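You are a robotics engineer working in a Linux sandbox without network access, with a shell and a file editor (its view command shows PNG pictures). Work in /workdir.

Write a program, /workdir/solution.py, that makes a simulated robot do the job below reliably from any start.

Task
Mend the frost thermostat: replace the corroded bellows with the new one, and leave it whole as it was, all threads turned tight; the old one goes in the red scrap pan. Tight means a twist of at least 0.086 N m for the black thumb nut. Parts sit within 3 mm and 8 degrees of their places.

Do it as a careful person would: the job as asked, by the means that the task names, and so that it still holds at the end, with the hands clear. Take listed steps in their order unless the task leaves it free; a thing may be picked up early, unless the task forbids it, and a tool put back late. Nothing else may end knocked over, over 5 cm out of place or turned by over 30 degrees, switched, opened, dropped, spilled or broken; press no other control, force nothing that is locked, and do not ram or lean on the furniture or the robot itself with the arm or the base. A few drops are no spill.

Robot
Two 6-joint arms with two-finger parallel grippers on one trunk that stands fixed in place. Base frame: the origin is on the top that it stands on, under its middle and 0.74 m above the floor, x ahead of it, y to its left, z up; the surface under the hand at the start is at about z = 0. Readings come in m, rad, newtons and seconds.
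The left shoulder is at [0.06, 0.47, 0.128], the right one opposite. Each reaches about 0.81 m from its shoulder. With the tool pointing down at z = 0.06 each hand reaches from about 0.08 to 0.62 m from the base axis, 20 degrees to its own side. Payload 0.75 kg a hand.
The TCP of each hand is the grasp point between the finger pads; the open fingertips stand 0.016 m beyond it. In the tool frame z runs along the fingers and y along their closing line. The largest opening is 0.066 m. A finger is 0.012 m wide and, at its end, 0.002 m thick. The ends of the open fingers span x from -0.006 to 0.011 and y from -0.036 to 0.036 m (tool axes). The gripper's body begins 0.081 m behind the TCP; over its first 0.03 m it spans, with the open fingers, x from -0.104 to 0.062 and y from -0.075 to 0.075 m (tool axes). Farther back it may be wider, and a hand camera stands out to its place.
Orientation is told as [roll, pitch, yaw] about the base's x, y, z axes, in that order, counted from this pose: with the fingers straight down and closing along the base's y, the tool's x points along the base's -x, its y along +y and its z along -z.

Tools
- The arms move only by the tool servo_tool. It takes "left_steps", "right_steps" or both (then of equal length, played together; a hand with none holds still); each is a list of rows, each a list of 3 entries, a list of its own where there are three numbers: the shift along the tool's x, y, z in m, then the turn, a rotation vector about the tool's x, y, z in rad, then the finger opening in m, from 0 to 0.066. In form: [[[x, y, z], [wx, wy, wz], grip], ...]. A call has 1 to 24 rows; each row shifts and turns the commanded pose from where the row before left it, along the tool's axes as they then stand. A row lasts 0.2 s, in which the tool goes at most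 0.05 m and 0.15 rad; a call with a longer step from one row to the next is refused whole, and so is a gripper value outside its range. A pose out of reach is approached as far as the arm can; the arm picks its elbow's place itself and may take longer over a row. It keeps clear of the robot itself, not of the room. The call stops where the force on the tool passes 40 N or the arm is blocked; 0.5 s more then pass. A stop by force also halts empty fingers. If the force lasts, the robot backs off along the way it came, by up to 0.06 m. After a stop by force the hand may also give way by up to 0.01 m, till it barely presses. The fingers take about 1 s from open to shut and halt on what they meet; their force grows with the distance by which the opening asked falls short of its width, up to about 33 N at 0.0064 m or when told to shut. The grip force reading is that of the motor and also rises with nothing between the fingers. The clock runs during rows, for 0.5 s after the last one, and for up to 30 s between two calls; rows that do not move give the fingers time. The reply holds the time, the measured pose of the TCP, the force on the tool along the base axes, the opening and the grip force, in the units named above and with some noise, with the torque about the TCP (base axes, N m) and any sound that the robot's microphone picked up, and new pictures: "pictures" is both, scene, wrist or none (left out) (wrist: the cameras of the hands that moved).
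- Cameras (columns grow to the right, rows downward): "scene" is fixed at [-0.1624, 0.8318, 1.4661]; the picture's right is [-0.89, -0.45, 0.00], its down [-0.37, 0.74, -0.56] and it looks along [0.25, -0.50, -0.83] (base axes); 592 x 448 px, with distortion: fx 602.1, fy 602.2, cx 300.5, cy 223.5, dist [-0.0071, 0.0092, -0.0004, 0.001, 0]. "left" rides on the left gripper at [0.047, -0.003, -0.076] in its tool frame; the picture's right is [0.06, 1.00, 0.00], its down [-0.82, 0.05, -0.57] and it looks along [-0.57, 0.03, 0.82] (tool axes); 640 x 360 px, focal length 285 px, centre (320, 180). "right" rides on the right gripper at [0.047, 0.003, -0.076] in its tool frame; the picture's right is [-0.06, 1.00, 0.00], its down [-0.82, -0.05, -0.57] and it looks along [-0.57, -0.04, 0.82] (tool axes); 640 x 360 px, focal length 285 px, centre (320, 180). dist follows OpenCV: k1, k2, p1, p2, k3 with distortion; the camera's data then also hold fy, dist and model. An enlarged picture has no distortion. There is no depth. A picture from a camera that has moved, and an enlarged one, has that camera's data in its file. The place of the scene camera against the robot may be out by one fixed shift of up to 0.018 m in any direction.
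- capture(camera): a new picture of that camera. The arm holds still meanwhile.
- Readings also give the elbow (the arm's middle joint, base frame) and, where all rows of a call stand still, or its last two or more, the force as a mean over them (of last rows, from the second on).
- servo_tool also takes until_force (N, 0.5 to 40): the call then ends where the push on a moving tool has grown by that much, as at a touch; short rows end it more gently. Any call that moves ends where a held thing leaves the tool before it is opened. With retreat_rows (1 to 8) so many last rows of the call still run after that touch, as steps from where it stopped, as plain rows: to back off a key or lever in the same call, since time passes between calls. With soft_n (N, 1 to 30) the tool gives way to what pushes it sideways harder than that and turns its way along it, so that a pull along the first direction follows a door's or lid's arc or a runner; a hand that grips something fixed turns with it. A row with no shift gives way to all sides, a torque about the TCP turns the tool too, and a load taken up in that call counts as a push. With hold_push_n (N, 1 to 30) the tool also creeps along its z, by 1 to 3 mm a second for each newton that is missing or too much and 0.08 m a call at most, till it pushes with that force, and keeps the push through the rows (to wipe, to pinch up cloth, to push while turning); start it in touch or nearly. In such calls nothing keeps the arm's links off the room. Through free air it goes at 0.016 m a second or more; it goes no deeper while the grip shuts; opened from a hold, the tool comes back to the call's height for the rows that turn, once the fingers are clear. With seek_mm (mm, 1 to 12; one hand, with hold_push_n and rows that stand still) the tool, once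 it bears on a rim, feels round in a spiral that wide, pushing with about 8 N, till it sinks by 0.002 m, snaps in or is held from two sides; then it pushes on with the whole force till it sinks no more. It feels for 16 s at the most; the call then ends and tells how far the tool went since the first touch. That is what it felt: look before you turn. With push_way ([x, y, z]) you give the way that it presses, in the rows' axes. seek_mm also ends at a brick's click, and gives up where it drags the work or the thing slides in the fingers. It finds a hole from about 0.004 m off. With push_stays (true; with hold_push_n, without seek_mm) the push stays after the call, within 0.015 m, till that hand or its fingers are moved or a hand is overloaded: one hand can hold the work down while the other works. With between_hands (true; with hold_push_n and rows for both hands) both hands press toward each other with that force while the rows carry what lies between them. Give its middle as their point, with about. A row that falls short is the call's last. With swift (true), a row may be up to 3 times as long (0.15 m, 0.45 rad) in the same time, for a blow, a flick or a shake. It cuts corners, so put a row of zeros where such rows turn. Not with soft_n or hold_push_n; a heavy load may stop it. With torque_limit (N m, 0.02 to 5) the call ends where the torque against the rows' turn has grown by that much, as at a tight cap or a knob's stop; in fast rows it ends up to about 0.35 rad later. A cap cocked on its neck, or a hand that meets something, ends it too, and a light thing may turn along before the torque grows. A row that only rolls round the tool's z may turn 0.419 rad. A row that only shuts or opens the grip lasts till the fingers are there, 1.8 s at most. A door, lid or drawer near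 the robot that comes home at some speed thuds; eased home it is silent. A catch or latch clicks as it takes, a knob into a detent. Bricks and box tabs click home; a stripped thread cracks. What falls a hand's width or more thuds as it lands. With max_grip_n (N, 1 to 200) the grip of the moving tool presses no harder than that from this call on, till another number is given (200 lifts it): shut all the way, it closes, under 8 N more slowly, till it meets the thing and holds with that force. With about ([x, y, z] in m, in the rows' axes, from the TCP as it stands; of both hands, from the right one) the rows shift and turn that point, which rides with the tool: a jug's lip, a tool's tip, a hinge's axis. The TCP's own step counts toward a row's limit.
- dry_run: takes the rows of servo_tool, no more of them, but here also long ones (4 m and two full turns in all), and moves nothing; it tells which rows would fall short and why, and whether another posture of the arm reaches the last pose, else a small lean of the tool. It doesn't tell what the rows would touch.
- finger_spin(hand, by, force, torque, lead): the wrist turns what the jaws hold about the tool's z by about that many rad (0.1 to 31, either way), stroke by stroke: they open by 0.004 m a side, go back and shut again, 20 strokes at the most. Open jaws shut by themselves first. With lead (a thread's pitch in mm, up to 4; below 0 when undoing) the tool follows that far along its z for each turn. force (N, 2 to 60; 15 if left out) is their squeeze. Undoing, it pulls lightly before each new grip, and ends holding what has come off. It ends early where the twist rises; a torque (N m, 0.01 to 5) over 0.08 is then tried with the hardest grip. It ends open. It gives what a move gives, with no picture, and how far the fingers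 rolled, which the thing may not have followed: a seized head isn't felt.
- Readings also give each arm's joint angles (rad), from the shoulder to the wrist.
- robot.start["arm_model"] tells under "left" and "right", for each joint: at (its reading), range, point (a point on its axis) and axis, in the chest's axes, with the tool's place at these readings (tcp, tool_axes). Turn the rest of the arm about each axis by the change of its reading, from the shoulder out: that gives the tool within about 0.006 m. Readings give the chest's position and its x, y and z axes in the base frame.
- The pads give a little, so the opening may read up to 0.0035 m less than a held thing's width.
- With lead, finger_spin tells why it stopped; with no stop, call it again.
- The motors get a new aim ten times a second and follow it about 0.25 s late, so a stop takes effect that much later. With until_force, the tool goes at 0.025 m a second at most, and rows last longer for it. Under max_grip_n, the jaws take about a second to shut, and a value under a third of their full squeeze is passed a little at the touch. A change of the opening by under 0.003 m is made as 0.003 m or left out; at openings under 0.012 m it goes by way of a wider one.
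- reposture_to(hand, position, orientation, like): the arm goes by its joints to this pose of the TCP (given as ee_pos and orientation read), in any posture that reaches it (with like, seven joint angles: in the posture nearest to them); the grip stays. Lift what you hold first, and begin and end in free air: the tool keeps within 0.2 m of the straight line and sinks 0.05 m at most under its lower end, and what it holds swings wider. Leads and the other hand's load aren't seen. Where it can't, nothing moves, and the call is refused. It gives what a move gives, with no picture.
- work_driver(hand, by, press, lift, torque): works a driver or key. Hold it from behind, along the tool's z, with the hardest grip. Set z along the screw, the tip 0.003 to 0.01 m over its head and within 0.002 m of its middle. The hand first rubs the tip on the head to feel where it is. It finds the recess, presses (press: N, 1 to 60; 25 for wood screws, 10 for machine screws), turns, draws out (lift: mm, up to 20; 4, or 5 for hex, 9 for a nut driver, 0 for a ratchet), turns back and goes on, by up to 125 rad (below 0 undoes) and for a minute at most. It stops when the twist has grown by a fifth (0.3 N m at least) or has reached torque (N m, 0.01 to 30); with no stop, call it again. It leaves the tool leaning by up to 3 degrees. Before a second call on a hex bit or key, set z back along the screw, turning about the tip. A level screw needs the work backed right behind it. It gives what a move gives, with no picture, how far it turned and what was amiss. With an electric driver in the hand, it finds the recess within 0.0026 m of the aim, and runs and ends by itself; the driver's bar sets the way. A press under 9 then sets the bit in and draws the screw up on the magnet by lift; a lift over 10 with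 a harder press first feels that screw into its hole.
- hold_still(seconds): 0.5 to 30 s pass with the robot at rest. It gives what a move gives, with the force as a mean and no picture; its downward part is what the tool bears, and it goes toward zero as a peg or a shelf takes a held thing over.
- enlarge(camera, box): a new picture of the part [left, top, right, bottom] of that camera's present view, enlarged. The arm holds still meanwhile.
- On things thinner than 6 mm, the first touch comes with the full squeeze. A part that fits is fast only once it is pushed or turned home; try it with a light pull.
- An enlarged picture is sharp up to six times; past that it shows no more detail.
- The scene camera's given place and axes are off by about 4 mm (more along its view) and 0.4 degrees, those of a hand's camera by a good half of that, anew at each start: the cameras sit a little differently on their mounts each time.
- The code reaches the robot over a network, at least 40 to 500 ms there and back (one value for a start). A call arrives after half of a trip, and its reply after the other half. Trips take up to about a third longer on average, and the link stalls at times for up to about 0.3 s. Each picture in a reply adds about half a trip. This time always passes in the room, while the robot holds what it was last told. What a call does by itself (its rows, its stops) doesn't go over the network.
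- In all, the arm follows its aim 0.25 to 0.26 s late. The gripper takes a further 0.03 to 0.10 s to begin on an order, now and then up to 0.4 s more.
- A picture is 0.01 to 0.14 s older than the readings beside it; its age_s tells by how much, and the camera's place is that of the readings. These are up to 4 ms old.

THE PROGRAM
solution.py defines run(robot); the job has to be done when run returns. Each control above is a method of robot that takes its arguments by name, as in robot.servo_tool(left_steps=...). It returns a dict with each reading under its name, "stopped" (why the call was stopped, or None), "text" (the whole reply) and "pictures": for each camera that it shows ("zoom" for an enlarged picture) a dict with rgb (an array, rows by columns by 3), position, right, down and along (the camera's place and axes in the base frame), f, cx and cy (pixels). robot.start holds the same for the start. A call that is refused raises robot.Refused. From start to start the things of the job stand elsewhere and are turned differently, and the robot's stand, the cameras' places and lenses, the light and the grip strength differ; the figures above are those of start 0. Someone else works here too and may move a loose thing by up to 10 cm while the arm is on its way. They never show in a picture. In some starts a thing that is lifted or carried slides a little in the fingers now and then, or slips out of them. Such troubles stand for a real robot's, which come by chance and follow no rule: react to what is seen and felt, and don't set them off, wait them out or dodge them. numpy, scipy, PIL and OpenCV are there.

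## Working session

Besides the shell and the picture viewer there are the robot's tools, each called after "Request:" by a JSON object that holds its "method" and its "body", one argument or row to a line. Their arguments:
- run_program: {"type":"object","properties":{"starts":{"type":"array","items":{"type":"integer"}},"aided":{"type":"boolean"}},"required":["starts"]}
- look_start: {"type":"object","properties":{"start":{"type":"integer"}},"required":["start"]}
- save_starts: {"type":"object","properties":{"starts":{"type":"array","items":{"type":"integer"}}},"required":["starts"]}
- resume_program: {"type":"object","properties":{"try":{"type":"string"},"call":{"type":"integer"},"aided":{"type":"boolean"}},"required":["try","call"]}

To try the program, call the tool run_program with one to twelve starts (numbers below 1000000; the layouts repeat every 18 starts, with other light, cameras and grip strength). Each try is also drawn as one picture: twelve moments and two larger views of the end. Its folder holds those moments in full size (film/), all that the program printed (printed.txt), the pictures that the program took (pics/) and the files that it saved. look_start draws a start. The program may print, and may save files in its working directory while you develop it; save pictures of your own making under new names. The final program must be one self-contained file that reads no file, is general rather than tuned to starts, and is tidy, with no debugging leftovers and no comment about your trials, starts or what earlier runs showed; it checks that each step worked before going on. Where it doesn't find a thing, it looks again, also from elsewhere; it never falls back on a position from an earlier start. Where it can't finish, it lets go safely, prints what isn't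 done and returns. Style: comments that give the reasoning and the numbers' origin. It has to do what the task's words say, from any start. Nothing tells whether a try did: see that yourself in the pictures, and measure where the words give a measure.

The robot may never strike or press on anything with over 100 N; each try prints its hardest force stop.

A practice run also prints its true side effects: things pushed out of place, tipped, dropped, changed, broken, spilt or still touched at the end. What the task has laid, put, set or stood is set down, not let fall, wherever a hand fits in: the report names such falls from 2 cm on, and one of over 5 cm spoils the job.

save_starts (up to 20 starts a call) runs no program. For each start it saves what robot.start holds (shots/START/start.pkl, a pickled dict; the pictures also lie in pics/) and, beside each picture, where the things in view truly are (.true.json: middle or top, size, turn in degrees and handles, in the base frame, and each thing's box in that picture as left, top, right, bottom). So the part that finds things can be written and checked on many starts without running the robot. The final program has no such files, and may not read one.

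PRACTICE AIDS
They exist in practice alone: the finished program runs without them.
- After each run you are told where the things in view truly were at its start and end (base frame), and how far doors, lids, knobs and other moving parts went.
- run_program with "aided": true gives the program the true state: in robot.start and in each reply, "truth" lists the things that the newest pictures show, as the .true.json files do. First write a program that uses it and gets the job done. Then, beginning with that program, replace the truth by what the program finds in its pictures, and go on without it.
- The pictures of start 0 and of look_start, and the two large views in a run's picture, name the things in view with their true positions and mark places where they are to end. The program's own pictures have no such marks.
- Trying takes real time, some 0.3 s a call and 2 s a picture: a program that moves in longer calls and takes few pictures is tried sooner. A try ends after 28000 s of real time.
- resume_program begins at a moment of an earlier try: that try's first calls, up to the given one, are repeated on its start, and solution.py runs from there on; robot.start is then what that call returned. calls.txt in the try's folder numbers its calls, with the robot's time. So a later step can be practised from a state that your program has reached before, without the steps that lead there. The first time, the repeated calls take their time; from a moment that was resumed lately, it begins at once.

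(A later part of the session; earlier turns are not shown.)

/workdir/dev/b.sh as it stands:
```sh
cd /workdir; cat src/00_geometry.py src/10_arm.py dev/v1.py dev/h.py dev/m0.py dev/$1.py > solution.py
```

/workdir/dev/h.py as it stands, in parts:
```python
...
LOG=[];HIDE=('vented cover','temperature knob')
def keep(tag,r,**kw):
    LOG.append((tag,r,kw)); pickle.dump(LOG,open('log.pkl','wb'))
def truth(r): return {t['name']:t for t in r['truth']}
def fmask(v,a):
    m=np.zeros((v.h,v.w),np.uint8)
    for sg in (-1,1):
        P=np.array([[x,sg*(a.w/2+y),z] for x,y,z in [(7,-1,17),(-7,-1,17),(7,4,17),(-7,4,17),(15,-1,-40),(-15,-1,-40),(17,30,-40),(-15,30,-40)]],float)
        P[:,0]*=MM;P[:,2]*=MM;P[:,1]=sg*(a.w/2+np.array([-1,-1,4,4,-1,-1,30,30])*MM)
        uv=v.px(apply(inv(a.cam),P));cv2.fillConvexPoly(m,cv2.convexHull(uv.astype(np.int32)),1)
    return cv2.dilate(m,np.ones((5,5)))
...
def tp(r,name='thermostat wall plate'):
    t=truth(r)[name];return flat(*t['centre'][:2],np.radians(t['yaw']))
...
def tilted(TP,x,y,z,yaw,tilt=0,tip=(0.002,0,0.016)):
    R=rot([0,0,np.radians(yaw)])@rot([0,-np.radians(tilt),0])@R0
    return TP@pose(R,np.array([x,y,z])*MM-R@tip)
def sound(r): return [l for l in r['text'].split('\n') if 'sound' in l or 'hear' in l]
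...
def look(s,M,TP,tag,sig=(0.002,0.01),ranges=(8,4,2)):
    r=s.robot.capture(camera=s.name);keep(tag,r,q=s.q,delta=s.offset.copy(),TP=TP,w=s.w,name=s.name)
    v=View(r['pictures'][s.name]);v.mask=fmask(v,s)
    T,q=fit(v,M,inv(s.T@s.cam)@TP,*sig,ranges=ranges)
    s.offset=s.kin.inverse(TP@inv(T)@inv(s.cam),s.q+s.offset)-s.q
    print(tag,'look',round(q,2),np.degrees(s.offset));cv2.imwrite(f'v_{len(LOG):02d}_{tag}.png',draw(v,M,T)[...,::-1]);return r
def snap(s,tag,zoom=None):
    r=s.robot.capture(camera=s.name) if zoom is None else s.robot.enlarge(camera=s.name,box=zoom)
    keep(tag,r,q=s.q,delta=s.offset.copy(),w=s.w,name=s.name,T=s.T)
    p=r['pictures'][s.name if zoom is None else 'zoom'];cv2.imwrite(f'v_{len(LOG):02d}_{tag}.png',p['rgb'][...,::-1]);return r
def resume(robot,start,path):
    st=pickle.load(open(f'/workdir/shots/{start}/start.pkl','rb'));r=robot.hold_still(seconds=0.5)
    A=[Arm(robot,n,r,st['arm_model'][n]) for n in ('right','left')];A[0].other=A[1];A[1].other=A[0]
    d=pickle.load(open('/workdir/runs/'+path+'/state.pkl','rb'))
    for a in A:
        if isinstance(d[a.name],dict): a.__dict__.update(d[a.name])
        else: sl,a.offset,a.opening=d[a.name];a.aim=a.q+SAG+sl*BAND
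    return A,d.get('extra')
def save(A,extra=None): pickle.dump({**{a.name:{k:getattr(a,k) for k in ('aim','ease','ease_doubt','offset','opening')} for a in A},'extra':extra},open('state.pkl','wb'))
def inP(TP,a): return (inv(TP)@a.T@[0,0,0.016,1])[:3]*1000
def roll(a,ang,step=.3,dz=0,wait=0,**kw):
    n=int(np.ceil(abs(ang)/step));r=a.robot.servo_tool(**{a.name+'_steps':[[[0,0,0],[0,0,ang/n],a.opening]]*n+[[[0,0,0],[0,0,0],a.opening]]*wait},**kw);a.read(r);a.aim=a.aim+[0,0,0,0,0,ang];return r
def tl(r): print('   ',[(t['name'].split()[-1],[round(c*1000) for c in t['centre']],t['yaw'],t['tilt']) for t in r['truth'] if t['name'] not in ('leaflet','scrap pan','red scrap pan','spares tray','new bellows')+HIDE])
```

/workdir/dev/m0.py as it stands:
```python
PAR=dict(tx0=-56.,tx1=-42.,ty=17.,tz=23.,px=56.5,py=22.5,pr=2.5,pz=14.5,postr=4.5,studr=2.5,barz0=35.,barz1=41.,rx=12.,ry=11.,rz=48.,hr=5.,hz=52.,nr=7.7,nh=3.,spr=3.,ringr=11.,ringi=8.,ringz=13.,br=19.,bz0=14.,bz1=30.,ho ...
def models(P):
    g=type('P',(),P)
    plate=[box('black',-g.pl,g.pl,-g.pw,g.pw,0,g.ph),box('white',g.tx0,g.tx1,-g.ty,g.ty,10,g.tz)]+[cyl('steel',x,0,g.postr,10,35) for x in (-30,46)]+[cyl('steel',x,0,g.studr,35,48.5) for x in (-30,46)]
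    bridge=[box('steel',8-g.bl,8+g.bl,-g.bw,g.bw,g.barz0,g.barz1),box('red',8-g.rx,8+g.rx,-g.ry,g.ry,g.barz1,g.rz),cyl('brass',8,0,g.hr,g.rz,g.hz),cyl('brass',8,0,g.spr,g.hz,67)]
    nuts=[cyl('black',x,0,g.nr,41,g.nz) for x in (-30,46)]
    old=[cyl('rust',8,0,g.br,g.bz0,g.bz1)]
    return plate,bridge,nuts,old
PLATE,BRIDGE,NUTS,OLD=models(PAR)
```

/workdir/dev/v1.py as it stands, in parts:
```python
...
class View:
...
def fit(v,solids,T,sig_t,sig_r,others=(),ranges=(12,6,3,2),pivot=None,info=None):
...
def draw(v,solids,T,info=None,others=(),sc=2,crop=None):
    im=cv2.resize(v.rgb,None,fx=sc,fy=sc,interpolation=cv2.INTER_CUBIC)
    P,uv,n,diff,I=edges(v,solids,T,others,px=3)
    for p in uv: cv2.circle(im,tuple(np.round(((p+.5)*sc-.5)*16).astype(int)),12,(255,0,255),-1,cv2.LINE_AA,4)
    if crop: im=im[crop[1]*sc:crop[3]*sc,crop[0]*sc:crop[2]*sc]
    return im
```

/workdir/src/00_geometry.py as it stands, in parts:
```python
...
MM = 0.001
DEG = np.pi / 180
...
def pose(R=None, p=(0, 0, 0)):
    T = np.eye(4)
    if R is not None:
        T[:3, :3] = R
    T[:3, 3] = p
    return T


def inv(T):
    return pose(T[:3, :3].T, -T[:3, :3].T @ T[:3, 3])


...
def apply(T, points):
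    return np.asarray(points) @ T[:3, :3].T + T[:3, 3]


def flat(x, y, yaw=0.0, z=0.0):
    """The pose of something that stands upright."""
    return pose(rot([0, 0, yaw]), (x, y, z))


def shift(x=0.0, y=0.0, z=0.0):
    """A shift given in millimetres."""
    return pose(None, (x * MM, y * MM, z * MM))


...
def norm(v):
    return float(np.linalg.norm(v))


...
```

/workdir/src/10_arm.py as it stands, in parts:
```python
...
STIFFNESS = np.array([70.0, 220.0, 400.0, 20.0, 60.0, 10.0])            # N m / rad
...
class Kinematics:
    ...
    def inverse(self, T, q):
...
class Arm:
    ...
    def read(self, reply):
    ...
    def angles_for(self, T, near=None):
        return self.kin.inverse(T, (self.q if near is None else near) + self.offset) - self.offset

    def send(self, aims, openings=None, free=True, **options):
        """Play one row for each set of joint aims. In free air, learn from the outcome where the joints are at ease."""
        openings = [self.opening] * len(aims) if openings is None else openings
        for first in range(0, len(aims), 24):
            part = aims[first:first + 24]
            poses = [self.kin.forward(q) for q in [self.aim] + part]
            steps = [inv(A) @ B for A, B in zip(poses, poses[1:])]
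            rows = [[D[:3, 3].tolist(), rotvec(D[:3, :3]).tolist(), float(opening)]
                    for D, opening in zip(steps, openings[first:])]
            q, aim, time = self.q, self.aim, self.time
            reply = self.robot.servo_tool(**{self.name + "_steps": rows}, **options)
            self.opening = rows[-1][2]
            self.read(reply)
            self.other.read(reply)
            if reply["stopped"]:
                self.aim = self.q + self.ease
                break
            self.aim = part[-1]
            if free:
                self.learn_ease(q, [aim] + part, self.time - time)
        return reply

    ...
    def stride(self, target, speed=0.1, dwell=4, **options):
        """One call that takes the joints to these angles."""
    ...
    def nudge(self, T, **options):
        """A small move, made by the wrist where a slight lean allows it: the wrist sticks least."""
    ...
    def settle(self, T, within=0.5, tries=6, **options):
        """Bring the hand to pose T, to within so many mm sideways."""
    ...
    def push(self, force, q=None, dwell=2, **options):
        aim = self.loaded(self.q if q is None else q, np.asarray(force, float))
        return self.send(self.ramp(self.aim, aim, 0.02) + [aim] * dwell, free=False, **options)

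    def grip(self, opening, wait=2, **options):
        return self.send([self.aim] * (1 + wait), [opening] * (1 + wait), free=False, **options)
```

```bash
cd /workdir
tail -1 runs/022_start13/calls.txt
cat > dev/e14.py <<'EOF'
def run(robot):
    A,_=resume(robot,13,'022_start13');a,b=A;TP=flat(0.257,-0.103,np.radians(-74));M=PLATE+BRIDGE+NUTS+OLD
    tip=(0,0,0.016)
    a.push([0,0,0]);a.grip(.024);z=45.
    for k in range(14):
        a.settle(tilted(TP,46,0,z,0,0,tip),.6,3);r=look(a,PLATE+BRIDGE,TP,'n');TP=tp(r)
        a.settle(tilted(TP,46,0,z,0,0,tip),.5,3);p0=inP(TP,a)
        a.grip(0,max_grip_n=12);w=a.w
        r=roll(a,-np.pi,.3);print(k,'q5',round(a.q[5],2),p0,inP(TP,a),w,a.w,a.force,a.torque,sound(r),r['stopped']);r=snap(a,'r');tl(r)
        zs=[t['centre'][2] for t in r['truth'] if 'nut' in t['name']];z=max(zs)*1000-1
        if z>52.5: break
        a.grip(.024);roll(a,np.pi,.41)
    save(A)
EOF
sh dev/b.sh e14
```

```text
184 207.6 s capture
```

Request:
{"method": "resume_program", "body": {
  "try": "022_start13",
  "call": 184,
  "aided": true
}}

```text
start 13: the program ran to its end; ended at 465 s after 153 calls; force stops 0; side effects: none; picture: runs/023_start13/film.png
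truly, at the start (base frame, m): thermostat wall plate middle [0.26, -0.099, 0.025], turned -76.0 degrees; new bellows middle [0.159, 0.18, 0.015], turned -76.0 degrees; vented cover middle [0.26, -0.099, 0.034], turned -76.0 degrees; temperature knob middle [0.262, -0.107, 0.067], turned -76.0 degrees; red scrap pan top [0.24, -0.32, 0.004], turned -90.0 degrees; scrap pan middle [0.24, -0.32, 0.015], turned -90.0 degrees; leaflet middle [0.477, -0.041, 0.133], turned -85.0 degrees
truly, at the end (base frame, m): thermostat wall plate middle [0.343, -0.196, 0.025], turned 120.0 degrees; new bellows middle [0.159, 0.18, 0.015], turned -76.0 degrees; switch bridge middle [0.339, -0.189, 0.051], turned 120.0 degrees; black thumb nut middle [0.358, -0.222, 0.046], turned 120.0 degrees; black thumb nut middle [0.32, -0.156, 0.051], turned -96.0 degrees; vented cover middle [0.103, -0.145, 0.024], turned -75.0 degrees; temperature knob middle [0.182, -0.169, 0.01], turned -94.0 degrees; corroded bellows middle [0.339, -0.189, 0.022], turned 119.0 degrees; red scrap pan top [0.241, -0.333, 0.004], turned -94.0 degrees; leaflet middle [0.477, -0.041, 0.133], turned -85.0 degrees; scrap pan middle [0.241, -0.333, 0.015], turned -94.0 degrees; spares tray middle [0.159, 0.18, 0.012], turned -76.0 degrees
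lows', [272, -104, 22], -61.0, 0)]
n look 0.51 [ 0.34 -1.06  0.96  1.28 -1.09  0.28]
7 q5 -1.12 [45.83  0.09 47.55] [47.03  0.88 48.62] 0.0143 0.0143 [4.2 6.  0.8] [ 0.16 -0.12  0.  ] [] None
    [('plate', [270, -96, 25], -58.0, 1), ('bridge', [274, -103, 51], -58.0, 1), ('nut', [254, -70, 46], -58.0, 1), ('nut', [294, -135, 50], -38.0, 1), ('bellows', [274, -103, 22], -59.0, 1)]
n look 0.57 [ 0.46 -1.17  1.04  1.34 -1.14  0.95]
8 q5 -1.18 [46.23  0.23 49.13] [46.71 -0.76 49.6 ] 0.0144 0.0144 [0.2 3.2 0.8] [-0.11  0.02 -0.06] [] None
    [('plate', [273, -99, 25], -56.0, 0), ('bridge', [278, -106, 51], -56.0, 0), ('nut', [256, -74, 46], -56.0, 0), ('nut', [299, -137, 50], 144.0, 0), ('bellows', [277, -106, 22], -57.0, 0)]
n look 0.41 [ 0.67 -0.87  0.63  1.05 -0.85  1.37]
9 q5 -1.23 [46.   -0.36 48.57] [45.33  0.57 50.  ] 0.0145 0.0144 [2.1 2.2 0.7] [ 0.06  0.   -0.02] [] None
    [('plate', [275, -102, 25], -52.0, 1), ('bridge', [280, -108, 51], -52.0, 1), ('nut', [256, -78, 47], -52.0, 1), ('nut', [303, -138, 51], -34.0, 1), ('bellows', [280, -109, 22], -53.0, 1)]
n look 0.54 [ 0.9  -0.95  0.76  1.04 -0.97  3.01]
10 q5 -1.34 [46.22  0.66 50.44] [42.75 -0.52 50.34] 0.0146 0.0144 [-2.8 -1.1  0.4] [ 0.26 -0.2  -0.05] [] None
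    [('plate', [279, -105, 25], -51.0, 0), ('bridge', [284, -111, 51], -51.0, 0), ('nut', [260, -81, 46], -51.0, 0), ('nut', [308, -140, 50], 151.0, 0), ('bellows', [284, -111, 22], -52.0, 0)]
n look 0.53 [ 0.88 -1.04  0.89  1.29 -1.17  1.54]
11 q5 -1.34 [45.74  0.43 49.52] [43.41 -0.83 49.8 ] 0.0144 0.0144 [-3.6 -3.7  1.4] [ 0.31 -0.16 -0.04] [] None
    [('plate', [284, -110, 25], -50.0, 0), ('bridge', [289, -116, 51], -50.0, 0), ('nut', [264, -87, 46], -49.0, 0), ('nut', [314, -145, 51], -28.0, 0), ('bellows', [289, -117, 22], -51.0, 0)]
n look 0.56 [ 1.13 -0.84  0.6   1.33 -1.17  2.14]
12 q5 -1.39 [45.34 -0.28 49.34] [44.23  0.25 50.53] 0.0143 0.0143 [ 1.1  1.4 -0.1] [ 0.2  -0.19  0.02] [] None
    [('plate', [292, -119, 25], -49.0, 0), ('bridge', [297, -125, 51], -49.0, 0), ('nut', [272, -97, 46], -49.0, 0), ('nut', [323, -154, 52], 154.0, 2), ('bellows', [297, -125, 22], -50.0, 0)]
n look 0.58 [ 0.89 -0.4  -0.12  1.19 -0.85 -0.28]
13 q5 -1.33 [45.1   2.17 51.38] [44.26  2.26 51.59] 0.0154 0.0154 [-2.5 -3.6 -0.5] [ 0.3  -0.09 -0.16] [] None
    [('plate', [343, -196, 25], 120.0, 0), ('bridge', [339, -189, 51], 120.0, 0), ('nut', [358, -222, 46], 120.0, 0), ('nut', [320, -156, 51], -96.0, 0), ('bellows', [340, -189, 22], 119.0, 0)]
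```

```bash
cd /workdir; grep -v look runs/023_start13/printed.txt | cut -c1-200
```

```text
0 q5 -0.87 [46.37 -0.26 45.26] [45.66  0.65 45.56] 0.0143 0.0143 [2.2 1.9 3. ] [-0.33  0.28 -0.04] [] None
    [('plate', [260, -103, 25], -72.0, 0), ('bridge', [263, -111, 51], -72.0, 0), ('nut', [251, -75, 46], -72.0, 0), ('nut', [275, -147, 46], 130.0, 0), ('bellows', [263, -111, 22], -72.0, 0)]
1 q5 -0.9 [45.6  -0.1  44.96] [44.89  0.82 45.16] 0.0143 0.0143 [1.6 1.2 1.1] [-0.23  0.19 -0.06] [] None
    [('plate', [259, -98, 25], -69.0, 0), ('bridge', [262, -105, 51], -69.0, 0), ('nut', [249, -70, 46], -69.0, 0), ('nut', [276, -141, 47], -50.0, 0), ('bellows', [263, -105, 22], -69.0, 0)]
2 q5 -0.96 [45.51  0.06 45.78] [46.61 -0.09 46.06] 0.0144 0.0144 [ 0.5  1.  -0.1] [ 0.29 -0.16 -0.03] [] None
    [('plate', [261, -97, 25], -67.0, 0), ('bridge', [264, -104, 51], -67.0, 0), ('nut', [249, -69, 46], -67.0, 0), ('nut', [279, -139, 47], 133.0, 0), ('bellows', [264, -105, 22], -68.0, 0)]
3 q5 -1.0 [45.71  0.67 46.39] [46.7   1.21 46.58] 0.0144 0.0144 [-3.9 -4.2  1.1] [-0.05  0.22 -0.08] [] None
    [('plate', [264, -97, 25], -65.0, 0), ('bridge', [268, -104, 51], -65.0, 0), ('nut', [251, -70, 46], -65.0, 0), ('nut', [284, -138, 48], -44.0, 0), ('bellows', [268, -104, 22], -66.0, 0)]
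4 q5 -1.04 [46.05  0.19 47.29] [44.2  -1.63 48.15] 0.0144 0.0144 [ 4.8  5.8 -0.2] [-0.14  0.17 -0.08] [] None
    [('plate', [266, -96, 25], -62.0, 0), ('bridge', [269, -104, 51], -62.0, 0), ('nut', [251, -70, 46], -62.0, 0), ('nut', [287, -137, 48], 138.0, 0), ('bellows', [269, -104, 22], -63.0, 0)]
5 q5 -1.11 [46.05 -0.15 46.16] [46.49 -2.87 46.8 ] 0.0145 0.0144 [3.1 5.7 0.5] [-0.17  0.18 -0.05] [] None
    [('plate', [267, -97, 25], -61.0, 0), ('bridge', [271, -104, 51], -61.0, 0), ('nut', [252, -71, 46], -61.0, 0), ('nut', [289, -137, 49], -40.0, 0), ('bellows', [271, -104, 22], -62.0, 0)]
6 q5 -1.1 [45.4   0.72 48.01] [44.95  0.57 48.21] 0.0144 0.0144 [-3.5 -3.9  0.6] [ 0.24  0.02 -0.1 ] [] None
    [('plate', [268, -96, 25], -60.0, 0), ('bridge', [272, -103, 51], -60.0, 0), ('nut', [253, -70, 46], -60.0, 0), ('nut', [291, -136, 49], 141.0, 0), ('bellows', [272, -104, 22], -61.0, 0)]
7 q5 -1.12 [45.83  0.09 47.55] [47.03  0.88 48.62] 0.0143 0.0143 [4.2 6.  0.8] [ 0.16 -0.12  0.  ] [] None
    [('plate', [270, -96, 25], -58.0, 1), ('bridge', [274, -103, 51], -58.0, 1), ('nut', [254, -70, 46], -58.0, 1), ('nut', [294, -135, 50], -38.0, 1), ('bellows', [274, -103, 22], -59.0, 1)]
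8 q5 -1.18 [46.23  0.23 49.13] [46.71 -0.76 49.6 ] 0.0144 0.0144 [0.2 3.2 0.8] [-0.11  0.02 -0.06] [] None
    [('plate', [273, -99, 25], -56.0, 0), ('bridge', [278, -106, 51], -56.0, 0), ('nut', [256, -74, 46], -56.0, 0), ('nut', [299, -137, 50], 144.0, 0), ('bellows', [277, -106, 22], -57.0, 0)]
9 q5 -1.23 [46.   -0.36 48.57] [45.33  0.57 50.  ] 0.0145 0.0144 [2.1 2.2 0.7] [ 0.06  0.   -0.02] [] None
    [('plate', [275, -102, 25], -52.0, 1), ('bridge', [280, -108, 51], -52.0, 1), ('nut', [256, -78, 47], -52.0, 1), ('nut', [303, -138, 51], -34.0, 1), ('bellows', [280, -109, 22], -53.0, 1)]
10 q5 -1.34 [46.22  0.66 50.44] [42.75 -0.52 50.34] 0.0146 0.0144 [-2.8 -1.1  0.4] [ 0.26 -0.2  -0.05] [] None
    [('plate', [279, -105, 25], -51.0, 0), ('bridge', [284, -111, 51], -51.0, 0), ('nut', [260, -81, 46], -51.0, 0), ('nut', [308, -140, 50], 151.0, 0), ('bellows', [284, -111, 22], -52.0, 0)]
11 q5 -1.34 [45.74  0.43 49.52] [43.41 -0.83 49.8 ] 0.0144 0.0144 [-3.6 -3.7  1.4] [ 0.31 -0.16 -0.04] [] None
    [('plate', [284, -110, 25], -50.0, 0), ('bridge', [289, -116, 51], -50.0, 0), ('nut', [264, -87, 46], -49.0, 0), ('nut', [314, -145, 51], -28.0, 0), ('bellows', [289, -117, 22], -51.0, 0)]
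12 q5 -1.39 [45.34 -0.28 49.34] [44.23  0.25 50.53] 0.0143 0.0143 [ 1.1  1.4 -0.1] [ 0.2  -0.19  0.02] [] None
    [('plate', [292, -119, 25], -49.0, 0), ('bridge', [297, -125, 51], -49.0, 0), ('nut', [272, -97, 46], -49.0, 0), ('nut', [323, -154, 52], 154.0, 2), ('bellows', [297, -125, 22], -50.0, 0)]
13 q5 -1.33 [45.1   2.17 51.38] [44.26  2.26 51.59] 0.0154 0.0154 [-2.5 -3.6 -0.5] [ 0.3  -0.09 -0.16] [] None
    [('plate', [343, -196, 25], 120.0, 0), ('bridge', [339, -189, 51], 120.0, 0), ('nut', [358, -222, 46], 120.0, 0), ('nut', [320, -156, 51], -96.0, 0), ('bellows', [340, -189, 22], 119.0, 0)]
```

```bash
cd /workdir
cd runs/023_start13; ls v_*| tail -8; grep -n capture calls.txt | tail -8; python3 - <<'EOF'
from PIL import Image
fs=['v_24_r.png','v_25_n.png','v_26_r.png','v_27_n.png','v_28_r.png','v_22_r.png']
W=Image.new('RGB',(1500,700))
for k,f in enumerate(fs):
    i=Image.open(f);s=i.width/640;i=i.crop((int(220*s),int(60*s),int(420*s),int(200*s))).resize((500,350),Image.LANCZOS);W.paste(i,(k%3*500,k//3*350))
W.save('/tmp/a.png')
EOF
```

```text
v_21_n.png
v_22_r.png
v_23_n.png
v_24_r.png
v_25_n.png
v_26_r.png
v_27_n.png
v_28_r.png
298:298 399.3 s capture
304:304 410.1 s capture
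309:309 417.5 s capture
314:314 426.2 s capture
317:317 430.7 s capture
323:323 441.0 s capture
329:329 450.2 s capture
335:335 460.4 s capture
```

View /tmp/a.png

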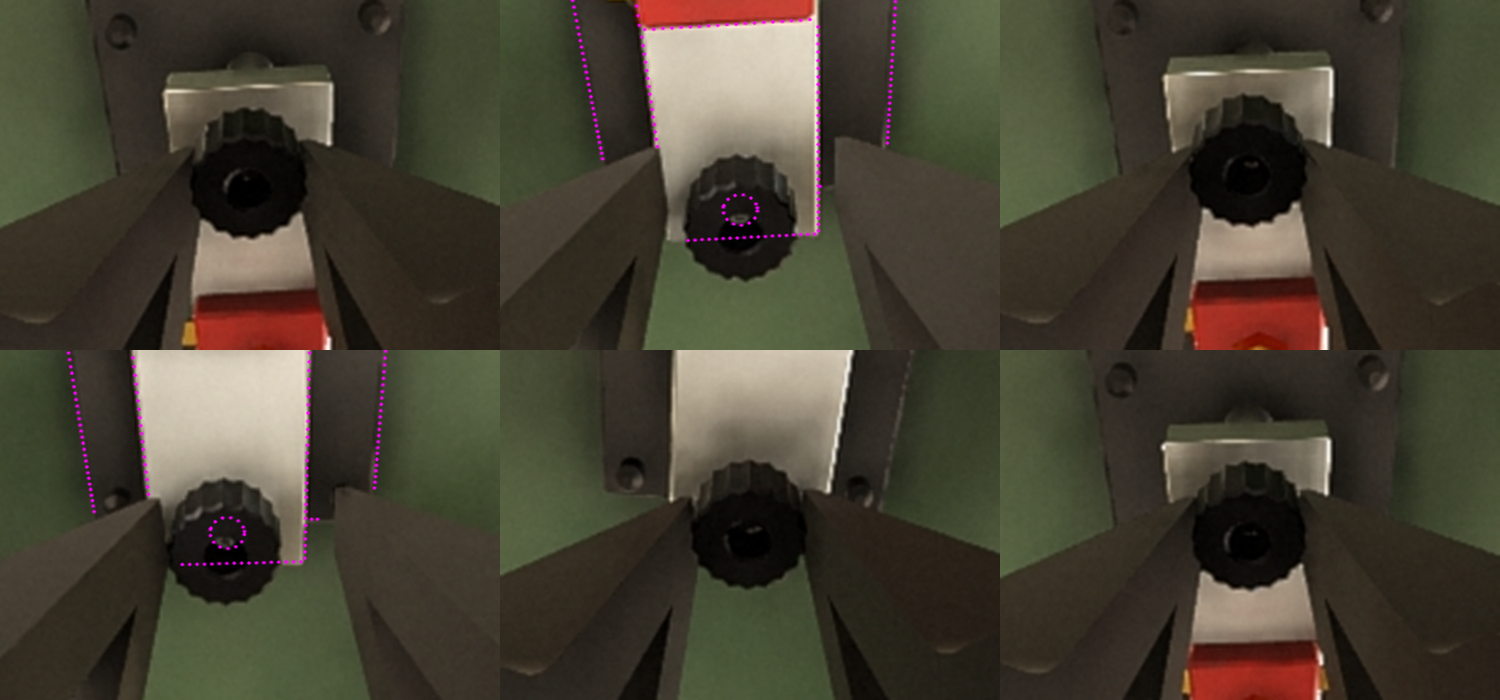

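```bash
cd /workdir
cat >> dev/h.py <<'EOF'
def see(a,M,name='thermostat wall plate',tag='l',sig=(0.002,0.01),ranges=(8,4,2),near=None,off=None):
    """look, with the part's pose from the truth of the same picture"""
    r=a.robot.capture(camera=a.name);ts=[t for t in r['truth'] if t['name']==name]
    t=min(ts,key=lambda t:0 if near is None else norm(np.array(t['centre'][:2])-near));TP=flat(*t['centre'][:2],t['yaw']*DEG)
    if off is not None: TP=TP@off
    keep(tag,r,q=a.q,delta=a.offset.copy(),TP=TP,w=a.w,name=a.name)
    v=View(r['pictures'][a.name]);v.mask=fmask(v,a)
    T,q=fit(v,M,inv(a.T@a.cam)@TP,*sig,ranges=ranges)
    a.offset=a.kin.inverse(TP@inv(T)@inv(a.cam),a.q+a.offset)-a.q
    cv2.imwrite(f'v_{len(LOG):02d}_{tag}.png',draw(v,M,T)[...,::-1]);return TP,r
TIP=(0,0,0.016)
def over(TP,x,y,z,yaw): return tilted(TP,x,y,z,yaw,0,TIP)
def up(a,mm,**k): a.settle(shift(0,0,mm)@a.T,1.5,2,**k)
def mark(A,name,extra=None):
    n=A[0].robot.hold_still(seconds=.5);print('MARK',name,n['t'])
    pickle.dump({**{a.name:{k:getattr(a,k) for k in ('aim','ease','ease_doubt','offset','opening')} for a in A},'extra':extra},open(f'state_{name}.pkl','wb'))
def setdown(a,x,y,ztip,yaw,hi=75):
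    T0=a.T;a.settle(pose(T0[:3,:3],np.r_[T0[:2,3],hi*MM+.016]),2,2)
    P=flat(x,y);a.settle(over(P,0,0,hi,yaw),2,2);a.settle(over(P,0,0,ztip+12,yaw),1,2)
    for z in np.arange(ztip+9,ztip-14,-3):
        a.nudge(over(P,0,0,z,yaw),free=False);e=inP(P,a)[2]-z
        if e>2.5: break
    print('setdown',inP(P,a),a.force);a.push([0,0,-1]);a.grip(min(.066,a.w+.012));up(a,50)
EOF
sed -i "s#'/workdir/runs/'+path+'/state.pkl'#'/workdir/runs/'+(path if path.endswith('pkl') else path+'/state.pkl')#" dev/h.py
cat > dev/e15.py <<'EOF'
def unscrew(a,x,tight):
    M=PLATE+BRIDGE;z=45.
    for k in range(15):
        TP,r=see(a,M);a.settle(over(TP,x,0,z,0),.5,4);p0=inP(TP,a)
        if tight:
            a.grip(0,max_grip_n=200);a.push([0,0,-15]);roll(a,-1.57,.15);print('loosen',a.force,a.w);tl(snap(a,'r'));a.push([0,0,0]);a.grip(.028);up(a,2);roll(a,1.57,.41);tight=False;continue
        a.grip(0,max_grip_n=12);w=a.w
        r=roll(a,-np.pi,.3);r=snap(a,'r');n=min([t for t in r['truth'] if 'nut' in t['name']],key=lambda t:norm(t['centre'][:2]-apply(TP,[x*MM,0,0])[:2]))
        print(k,p0,inP(TP,a),w,a.w,n['centre'],n['yaw'],n['tilt'],truth(r)['thermostat wall plate']['yaw'],sound(r));z=n['centre'][2]*1000-1
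        if z>49.5:
            q=a.q.copy();a.nudge(shift(0,0,4)@a.T,free=False);r=snap(a,'lift');tl(r)
            if truth(r)['thermostat wall plate']['tilt']==0 and truth(r)['thermostat wall plate']['foot_top_z'][0]<.001: up(a,12);tl(snap(a,'off'));snap(a,'offz',[240,70,400,160]);return
            a.stride(q,free=False)
        a.grip(.028);roll(a,np.pi,.41)
def run(robot):
    A,_=resume(robot,13,'022_start13');a,b=A
    a.push([0,0,0]);a.grip(.028);up(a,2)
    unscrew(a,46,False);mark(A,'nutA');setdown(a,.21,-.215,4,100)
    TP,r=see(a,PLATE+BRIDGE);a.opening=.028;a.settle(over(TP,-30,0,80,0),1);TP,r=see(a,PLATE+BRIDGE);a.settle(over(TP,-30,0,58,0),1)
    unscrew(a,-30,True);mark(A,'nutB');setdown(a,.165,-.215,4,100)
    a.opening=.04;a.settle(over(TP,8,0,85,90),1);TP,r=see(a,PLATE+BRIDGE);snap(a,'bz',[160,40,480,220]);a.settle(over(TP,8,0,60,90),1);TP,r=see(a,PLATE+BRIDGE);mark(A,'atbridge')
    a.settle(over(TP,8,0,43,90),.5,speed=.03);a.grip(0,max_grip_n=20);print('bridge w',a.w);snap(a,'b')
    for k in range(5): a.nudge(shift(0,0,3)@a.T,free=False);print(inP(TP,a),a.force);tl(snap(a,'b'))
    mark(A,'bridgeup')
EOF
sh dev/b.sh e15
```

```text
(no output)
```

Request:
{"method": "resume_program", "body": {
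  "try": "022_start13",
  "call": 184,
  "aided": true
}}

```text
start 13: the program ran to its end; ended at 723 s after 299 calls; force stops 3, the hardest at 48 N; side effects: fr bridge is still touched; picture: runs/024_start13/film.png
truly, at the start (base frame, m): thermostat wall plate middle [0.26, -0.099, 0.025], turned -76.0 degrees; new bellows middle [0.159, 0.18, 0.015], turned -76.0 degrees; vented cover middle [0.26, -0.099, 0.034], turned -76.0 degrees; temperature knob middle [0.262, -0.107, 0.067], turned -76.0 degrees; red scrap pan top [0.24, -0.32, 0.004], turned -90.0 degrees; scrap pan middle [0.24, -0.32, 0.015], turned -90.0 degrees; leaflet middle [0.477, -0.041, 0.133], turned -85.0 degrees
truly, at the end (base frame, m): thermostat wall plate middle [0.264, -0.047, 0.025], turned 73.0 degrees; new bellows middle [0.159, 0.18, 0.015], turned -76.0 degrees; switch bridge middle [0.266, -0.039, 0.051], turned 73.0 degrees; black thumb nut middle [0.144, -0.178, 0.052], turned -17.0 degrees; black thumb nut middle [0.209, -0.213, 0.005], turned -58.0 degrees; vented cover middle [0.132, -0.171, 0.024], turned -62.0 degrees; temperature knob middle [0.191, -0.157, 0.01], turned -76.0 degrees; corroded bellows middle [0.267, -0.039, 0.022], turned 72.0 degrees; red scrap pan top [0.24, -0.32, 0.004], turned -90.0 degrees; leaflet middle [0.477, -0.041, 0.133], turned -85.0 degrees; spares tray middle [0.159, 0.18, 0.012], turned -76.0 degrees; scrap pan middle [0.24, -0.32, 0.015], turned -90.0 degrees
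0.37  46.36] [-32.26  -0.11  46.51] 0.0144 0.0144 [0.249, -0.085, 0.048] 158.0 0 1.0 []
6 [-30.21   0.13  47.1 ] [-30.61   0.36  47.61] 0.0144 0.0144 [0.251, -0.084, 0.048] -23.0 0 2.0 []
7 [-30.37   0.47  48.04] [-31.44  -0.71  46.9 ] 0.0143 0.0143 [0.251, -0.084, 0.049] 157.0 0 2.0 []
8 [-30.32  -0.22  47.37] [-29.54   0.48  48.67] 0.0144 0.0144 [0.256, -0.084, 0.049] -22.0 1 73.0 []
9 [-30.38  -0.23  48.42] [-29.45  -1.83  48.22] 0.0154 0.0154 [0.26, -0.082, 0.049] 141.0 0 75.0 []
10 [-30.55   0.44  47.5 ] [-30.72  -0.1   46.94] 0.0151 0.0144 [0.26, -0.082, 0.05] -52.0 0 75.0 []
11 [-31.25   1.79  47.1 ] [-30.76   1.51  47.41] 0.0143 0.0143 [0.258, -0.081, 0.05] 126.0 0 74.0 []
12 [-30.12   2.02  47.85] [-30.41   1.    48.04] 0.0144 0.0144 [0.258, -0.08, 0.05] -55.0 0 74.0 []
13 [-29.46   1.49  48.43] [-29.81   1.19  48.8 ] 0.0144 0.0144 [0.257, -0.078, 0.051] 124.0 0 73.0 []
    [('plate', [266, -49, 25], 73.0, 0), ('bridge', [268, -41, 51], 74.0, 0), ('nut', [257, -78, 52], 109.0, 1), ('nut', [209, -213, 5], -58.0, 0), ('bellows', [268, -41, 22], 73.0, 0)]
    [('plate', [266, -49, 25], 73.0, 0), ('bridge', [268, -41, 51], 74.0, 0), ('nut', [255, -77, 62], 93.0, 2), ('nut', [209, -213, 5], -58.0, 0), ('bellows', [268, -41, 22], 73.0, 0)]
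MARK nutB 656.1
setdown [-16.44  35.39  47.67] [-0.8 -2.9  0.6]
MARK atbridge 698.0
bridge w 0.0234
[10.95  0.68 47.97] [ 2.8  4.8 -0.9]
    [('plate', [266, -46, 25], 73.0, 0), ('bridge', [267, -38, 51], 73.0, 0), ('nut', [144, -178, 52], -17.0, 0), ('nut', [209, -213, 5], -58.0, 0), ('bellows', [268, -38, 22], 72.0, 0)]
[10.42  0.76 48.18] [ 3.3  5.1 -0.4]
    [('plate', [265, -46, 25], 73.0, 0), ('bridge', [267, -39, 51], 73.0, 0), ('nut', [144, -178, 52], -17.0, 0), ('nut', [209, -213, 5], -58.0, 0), ('bellows', [267, -38, 22], 72.0, 0)]
[10.16  0.9  48.18] [ 3.5  6.3 -0.6]
    [('plate', [265, -46, 25], 73.0, 0), ('bridge', [267, -39, 51], 73.0, 0), ('nut', [144, -178, 52], -17.0, 0), ('nut', [209, -213, 5], -58.0, 0), ('bellows', [267, -38, 22], 72.0, 0)]
[ 9.93  0.94 48.17] [ 6.4 11.9  2.8]
    [('plate', [265, -46, 25], 73.0, 0), ('bridge', [266, -39, 51], 73.0, 0), ('nut', [144, -178, 52], -17.0, 0), ('nut', [209, -213, 5], -58.0, 0), ('bellows', [267, -38, 22], 72.0, 0)]
[ 9.67  1.48 48.08] [5.5 9.3 0.4]
    [('plate', [265, -46, 25], 73.0, 0), ('bridge', [266, -39, 51], 73.0, 0), ('nut', [144, -178, 52], -17.0, 0), ('nut', [209, -213, 5], -58.0, 0), ('bellows', [267, -38, 22], 72.0, 0)]
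MARK bridgeup 722.7
```

```bash
cd /workdir; cut -c1-200 runs/024_start13/printed.txt
```

```text
0 [46.    0.16 44.89] [45.51 -1.01 45.68] 0.0144 0.0144 [0.272, -0.152, 0.046] 129.0 0 -74.0 []
1 [46.29 -0.19 44.86] [46.5  -0.52 45.56] 0.0144 0.0144 [0.272, -0.152, 0.047] -52.0 0 -74.0 []
2 [45.91  0.47 46.38] [46.19  0.13 46.77] 0.0143 0.0143 [0.272, -0.151, 0.047] 128.0 0 -74.0 []
3 [45.87  0.34 46.36] [46.3  -1.77 46.62] 0.0144 0.0144 [0.27, -0.153, 0.048] -53.0 0 -74.0 []
4 [45.71 -0.26 47.34] [46.11 -0.24 47.85] 0.0143 0.0143 [0.27, -0.153, 0.048] 127.0 0 -74.0 []
5 [46.42  0.01 47.84] [46.15 -0.35 48.25] 0.0144 0.0144 [0.27, -0.153, 0.048] -53.0 0 -74.0 []
6 [45.88  0.12 46.28] [45.88  1.3  46.38] 0.0143 0.0143 [0.272, -0.152, 0.049] 128.0 0 -73.0 []
7 [45.97  0.59 48.64] [45.77  1.11 49.84] 0.0143 0.0143 [0.273, -0.151, 0.05] -52.0 1 -72.0 []
8 [47.33 -0.64 49.46] [47.85 -0.64 49.47] 0.0144 0.0144 [0.274, -0.155, 0.05] 128.0 0 -72.0 []
9 [46.04  0.09 49.33] [46.15  0.46 49.34] 0.0144 0.0144 [0.275, -0.155, 0.05] -52.0 0 -72.0 []
10 [46.03  0.15 49.29] [46.02  1.34 49.51] 0.0144 0.0144 [0.277, -0.154, 0.05] 129.0 0 -71.0 []
11 [46.06  0.28 49.32] [45.3   0.18 49.33] 0.0144 0.0144 [0.277, -0.153, 0.051] -51.0 0 -71.0 []
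    [('plate', [261, -110, 25], -71.0, 0), ('bridge', [264, -118, 51], -71.0, 0), ('nut', [252, -82, 46], -71.0, 0), ('nut', [276, -154, 54], -51.0, 0), ('bellows', [264, -118, 22], -71.0, 0)]
    [('plate', [261, -110, 25], -71.0, 0), ('bridge', [264, -118, 51], -71.0, 0), ('nut', [252, -82, 46], -71.0, 0), ('nut', [276, -155, 64], -51.0, 1), ('bellows', [264, -118, 22], -71.0, 0)]
MARK nutA 372.0
setdown [0.5  0.85 1.82] [-1.2  0.4 14.8]
loosen [ 5.4  7.8 21.4] 0.0139
    [('plate', [261, -111, 24], -70.0, 0), ('bridge', [264, -118, 50], -70.0, 0), ('nut', [251, -82, 46], -3.0, 0), ('nut', [209, -213, 5], -58.0, 0), ('bellows', [264, -118, 21], -71.0, 0)]
1 [-30.09   0.45  44.97] [-30.3    0.86  46.28] 0.0144 0.0144 [0.253, -0.086, 0.047] 176.0 0 0.0 []
2 [-31.42   0.3   45.68] [-32.49   0.19  46.16] 0.0154 0.0144 [0.248, -0.086, 0.047] -18.0 0 1.0 []
3 [-31.43  -0.29  46.16] [-32.24   0.19  46.46] 0.0145 0.0144 [0.248, -0.086, 0.047] 159.0 0 1.0 []
4 [-29.97   0.31  46.08] [-32.58   0.13  46.23] 0.0144 0.0144 [0.248, -0.085, 0.047] -22.0 0 1.0 []
5 [-29.67   0.37  46.36] [-32.26  -0.11  46.51] 0.0144 0.0144 [0.249, -0.085, 0.048] 158.0 0 1.0 []
6 [-30.21   0.13  47.1 ] [-30.61   0.36  47.61] 0.0144 0.0144 [0.251, -0.084, 0.048] -23.0 0 2.0 []
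7 [-30.37   0.47  48.04] [-31.44  -0.71  46.9 ] 0.0143 0.0143 [0.251, -0.084, 0.049] 157.0 0 2.0 []
8 [-30.32  -0.22  47.37] [-29.54   0.48  48.67] 0.0144 0.0144 [0.256, -0.084, 0.049] -22.0 1 73.0 []
9 [-30.38  -0.23  48.42] [-29.45  -1.83  48.22] 0.0154 0.0154 [0.26, -0.082, 0.049] 141.0 0 75.0 []
10 [-30.55   0.44  47.5 ] [-30.72  -0.1   46.94] 0.0151 0.0144 [0.26, -0.082, 0.05] -52.0 0 75.0 []
11 [-31.25   1.79  47.1 ] [-30.76   1.51  47.41] 0.0143 0.0143 [0.258, -0.081, 0.05] 126.0 0 74.0 []
12 [-30.12   2.02  47.85] [-30.41   1.    48.04] 0.0144 0.0144 [0.258, -0.08, 0.05] -55.0 0 74.0 []
13 [-29.46   1.49  48.43] [-29.81   1.19  48.8 ] 0.0144 0.0144 [0.257, -0.078, 0.051] 124.0 0 73.0 []
    [('plate', [266, -49, 25], 73.0, 0), ('bridge', [268, -41, 51], 74.0, 0), ('nut', [257, -78, 52], 109.0, 1), ('nut', [209, -213, 5], -58.0, 0), ('bellows', [268, -41, 22], 73.0, 0)]
    [('plate', [266, -49, 25], 73.0, 0), ('bridge', [268, -41, 51], 74.0, 0), ('nut', [255, -77, 62], 93.0, 2), ('nut', [209, -213, 5], -58.0, 0), ('bellows', [268, -41, 22], 73.0, 0)]
MARK nutB 656.1
setdown [-16.44  35.39  47.67] [-0.8 -2.9  0.6]
MARK atbridge 698.0
bridge w 0.0234
[10.95  0.68 47.97] [ 2.8  4.8 -0.9]
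    [('plate', [266, -46, 25], 73.0, 0), ('bridge', [267, -38, 51], 73.0, 0), ('nut', [144, -178, 52], -17.0, 0), ('nut', [209, -213, 5], -58.0, 0), ('bellows', [268, -38, 22], 72.0, 0)]
[10.42  0.76 48.18] [ 3.3  5.1 -0.4]
    [('plate', [265, -46, 25], 73.0, 0), ('bridge', [267, -39, 51], 73.0, 0), ('nut', [144, -178, 52], -17.0, 0), ('nut', [209, -213, 5], -58.0, 0), ('bellows', [267, -38, 22], 72.0, 0)]
[10.16  0.9  48.18] [ 3.5  6.3 -0.6]
    [('plate', [265, -46, 25], 73.0, 0), ('bridge', [267, -39, 51], 73.0, 0), ('nut', [144, -178, 52], -17.0, 0), ('nut', [209, -213, 5], -58.0, 0), ('bellows', [267, -38, 22], 72.0, 0)]
[ 9.93  0.94 48.17] [ 6.4 11.9  2.8]
    [('plate', [265, -46, 25], 73.0, 0), ('bridge', [266, -39, 51], 73.0, 0), ('nut', [144, -178, 52], -17.0, 0), ('nut', [209, -213, 5], -58.0, 0), ('bellows', [267, -38, 22], 72.0, 0)]
[ 9.67  1.48 48.08] [5.5 9.3 0.4]
    [('plate', [265, -46, 25], 73.0, 0), ('bridge', [266, -39, 51], 73.0, 0), ('nut', [144, -178, 52], -17.0, 0), ('nut', [209, -213, 5], -58.0, 0), ('bellows', [267, -38, 22], 72.0, 0)]
MARK bridgeup 722.7
```

```bash
cd /workdir
grep -E ' (372.0) s' runs/024_start13/calls.txt
python3 - <<'EOF'
s=open('src/10_arm.py').read()
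s=s.replace("""                self.aim = self.q + self.ease
                break""","""                self.aim, self.ease_doubt = self.q, np.full(6, (0.5 * DEG) ** 2)
                break""")
open('src/10_arm.py','w').write(s)
EOF
cat > dev/e16.py <<'EOF'
def nutat(r,TP,x): return min([t for t in r['truth'] if 'nut' in t['name']],key=lambda t:norm(t['centre'][:2]-apply(TP,[x*MM,0,0])[:2]))
def unscrew(a,x):
    M=PLATE+BRIDGE;z=45.
    for k in range(15):
        TP,r=see(a,M);a.settle(over(TP,x,0,z,0),.5,4);p0=inP(TP,a)
        a.grip(0,max_grip_n=200);w=a.w;q=a.q.copy();a.push([0,0,-15 if k==0 else -6])
        r=roll(a,-np.pi,.3);F=a.force;q[5]=a.q[5];a.stride(q,free=False);r=snap(a,'r');n=nutat(r,TP,x)
        print(k,p0,inP(TP,a),w,a.w,F,n['centre'],n['yaw'],n['tilt'],truth(r)['thermostat wall plate']['yaw'],sound(r));z=n['centre'][2]*1000-1
        if k>=11:
            q=a.q.copy();a.stride(a.angles_for(shift(0,0,5)@a.T),free=False);r=snap(a,'lift');tl(r)
            if truth(r)['thermostat wall plate']['tilt']==0 and truth(r)['thermostat wall plate']['foot_top_z'][0]<.001: up(a,12);tl(snap(a,'off'));snap(a,'offz',[240,70,400,160]);return
            a.stride(q,free=False)
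        a.grip(.028);roll(a,np.pi,.41)
def rise(a,mm): a.stride(a.angles_for(shift(0,0,mm)@a.T),free=False)
def run(robot):
    A,_=resume(robot,13,'024_start13/state_nutA.pkl');a,b=A
    setdown(a,.21,-.215,4,100);TP=flat(.261,-.11,-71*DEG)
    a.opening=.028;a.settle(over(TP,-30,0,85,90),1);a.settle(over(TP,-30,0,80,0),1);TP,r=see(a,PLATE+BRIDGE);a.settle(over(TP,-30,0,58,0),1)
    unscrew(a,-30);mark(A,'nutB');setdown(a,.255,-.21,4,100)
    a.opening=.04;a.settle(over(TP,8,0,85,90),1);TP,r=see(a,PLATE+BRIDGE);snap(a,'bz',[160,40,480,220]);a.settle(over(TP,8,0,60,90),1);TP,r=see(a,PLATE+BRIDGE);mark(A,'atbridge')
    a.settle(over(TP,8,0,43,90),.5,speed=.03);a.grip(0,max_grip_n=20);print('bridge w',a.w);snap(a,'b')
    for k in range(4): rise(a,4);print(inP(TP,a),a.force);tl(snap(a,'b'))
    mark(A,'bridgeup')
EOF
sh dev/b.sh e16
```

```text
284 372.0 s hold_still
```

Request:
{"method": "resume_program", "body": {
  "try": "024_start13",
  "call": 284,
  "aided": true
}}

```text
start 13: the program ran to its end; ended at 707 s after 207 calls; force stops 0; side effects: fr bridge is still touched; picture: runs/025_start13/film.png
truly, at the start (base frame, m): thermostat wall plate middle [0.26, -0.099, 0.025], turned -76.0 degrees; new bellows middle [0.159, 0.18, 0.015], turned -76.0 degrees; vented cover middle [0.26, -0.099, 0.034], turned -76.0 degrees; temperature knob middle [0.262, -0.107, 0.067], turned -76.0 degrees; red scrap pan top [0.24, -0.32, 0.004], turned -90.0 degrees; scrap pan middle [0.24, -0.32, 0.015], turned -90.0 degrees; leaflet middle [0.477, -0.041, 0.133], turned -85.0 degrees
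truly, at the end (base frame, m): thermostat wall plate middle [0.272, -0.144, 0.025], turned -67.0 degrees; new bellows middle [0.159, 0.18, 0.015], turned -76.0 degrees; switch bridge middle [0.276, -0.151, 0.063], turned -67.0 degrees; black thumb nut middle [0.255, -0.212, 0.005], turned 76.0 degrees; black thumb nut middle [0.209, -0.212, 0.005], turned -58.0 degrees; vented cover middle [0.103, -0.145, 0.024], turned -75.0 degrees; temperature knob middle [0.191, -0.157, 0.01], turned -76.0 degrees; corroded bellows middle [0.276, -0.151, 0.022], turned -68.0 degrees; red scrap pan top [0.24, -0.32, 0.004], turned -90.0 degrees; scrap pan middle [0.24, -0.32, 0.015], turned -90.0 degrees; leaflet middle [0.477, -0.041, 0.133], turned -85.0 degrees; spares tray middle [0.159, 0.18, 0.012], turned -76.0 degrees
.3 ] 0.014 0.0139 [ 1.1  5.5 14.8] [0.254, -0.097, 0.048] -94.0 0 -70.0 []
6 [-29.52   0.24  47.28] [-31.56   0.21  47.33] 0.014 0.0139 [-0.2  2.2 12.6] [0.255, -0.099, 0.049] 86.0 0 -70.0 []
7 [-29.82   0.33  48.57] [-31.02  -0.66  48.48] 0.014 0.0139 [ 1.1  4.9 15.2] [0.256, -0.101, 0.049] -94.0 0 -70.0 []
8 [-28.79   0.63  47.21] [-30.41  -0.23  47.64] 0.014 0.0139 [-2.  -0.3 10.4] [0.258, -0.105, 0.05] 86.0 0 -70.0 []
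9 [-30.13   0.01  48.64] [-29.73  -0.92  49.13] 0.0139 0.0139 [ 2.2  6.3 15.1] [0.259, -0.108, 0.05] -93.0 0 -70.0 []
10 [-30.27  -0.1   49.33] [-29.7   -1.32  49.7 ] 0.014 0.0139 [-1.5 -1.4  9.8] [0.26, -0.111, 0.05] 87.0 0 -69.0 []
11 [-30.06  -0.41  49.48] [-30.17  -1.3   49.78] 0.0139 0.0139 [ 0.1  2.  14. ] [0.26, -0.113, 0.051] -93.0 0 -69.0 []
    [('plate', [270, -142, 27], -69.0, 1), ('bridge', [274, -149, 53], -69.0, 1), ('nut', [260, -114, 53], -93.0, 1), ('nut', [209, -212, 5], -58.0, 0), ('bellows', [274, -149, 24], -71.0, 1)]
12 [-30.41   0.42  50.53] [-31.56  -0.5   50.43] 0.014 0.0139 [ 3.2  4.9 15.1] [0.261, -0.113, 0.051] 86.0 1 -69.0 []
    [('plate', [271, -141, 25], -69.0, 0), ('bridge', [275, -149, 51], -69.0, 0), ('nut', [261, -112, 55], 86.0, 1), ('nut', [209, -212, 5], -58.0, 0), ('bellows', [275, -149, 22], -70.0, 0)]
    [('plate', [271, -141, 25], -69.0, 0), ('bridge', [275, -149, 51], -69.0, 0), ('nut', [261, -112, 66], 87.0, 1), ('nut', [209, -212, 5], -58.0, 0), ('bellows', [275, -149, 22], -70.0, 0)]
MARK nutB 656.5
setdown [0.25 0.39 4.44] [-6.  -6.4 10.3]
MARK atbridge 692.0
bridge w 0.0232
[ 9.49 -1.4  45.52] [-0.5 -0.1 -9.2]
    [('plate', [273, -141, 25], -67.0, 0), ('bridge', [277, -149, 53], -67.0, 1), ('nut', [255, -212, 5], 76.0, 0), ('nut', [209, -212, 5], -58.0, 0), ('bellows', [277, -148, 22], -68.0, 0)]
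[10.37 -2.44 48.92] [-0.5 -1.3 -8.3]
    [('plate', [273, -142, 25], -67.0, 0), ('bridge', [276, -150, 56], -67.0, 1), ('nut', [255, -212, 5], 76.0, 0), ('nut', [209, -212, 5], -58.0, 0), ('bellows', [276, -150, 22], -68.0, 0)]
[11.22 -2.88 52.96] [-1.  -1.9 -8.7]
    [('plate', [272, -143, 25], -67.0, 0), ('bridge', [276, -151, 60], -67.0, 2), ('nut', [255, -212, 5], 76.0, 0), ('nut', [209, -212, 5], -58.0, 0), ('bellows', [276, -151, 22], -68.0, 0)]
[11.88 -3.55 55.31] [-0.4  0.7 -7.5]
    [('plate', [272, -144, 25], -67.0, 0), ('bridge', [276, -152, 63], -67.0, 2), ('nut', [255, -212, 5], 76.0, 0), ('nut', [209, -212, 5], -58.0, 0), ('bellows', [276, -151, 22], -68.0, 0)]
MARK bridgeup 707.4
```

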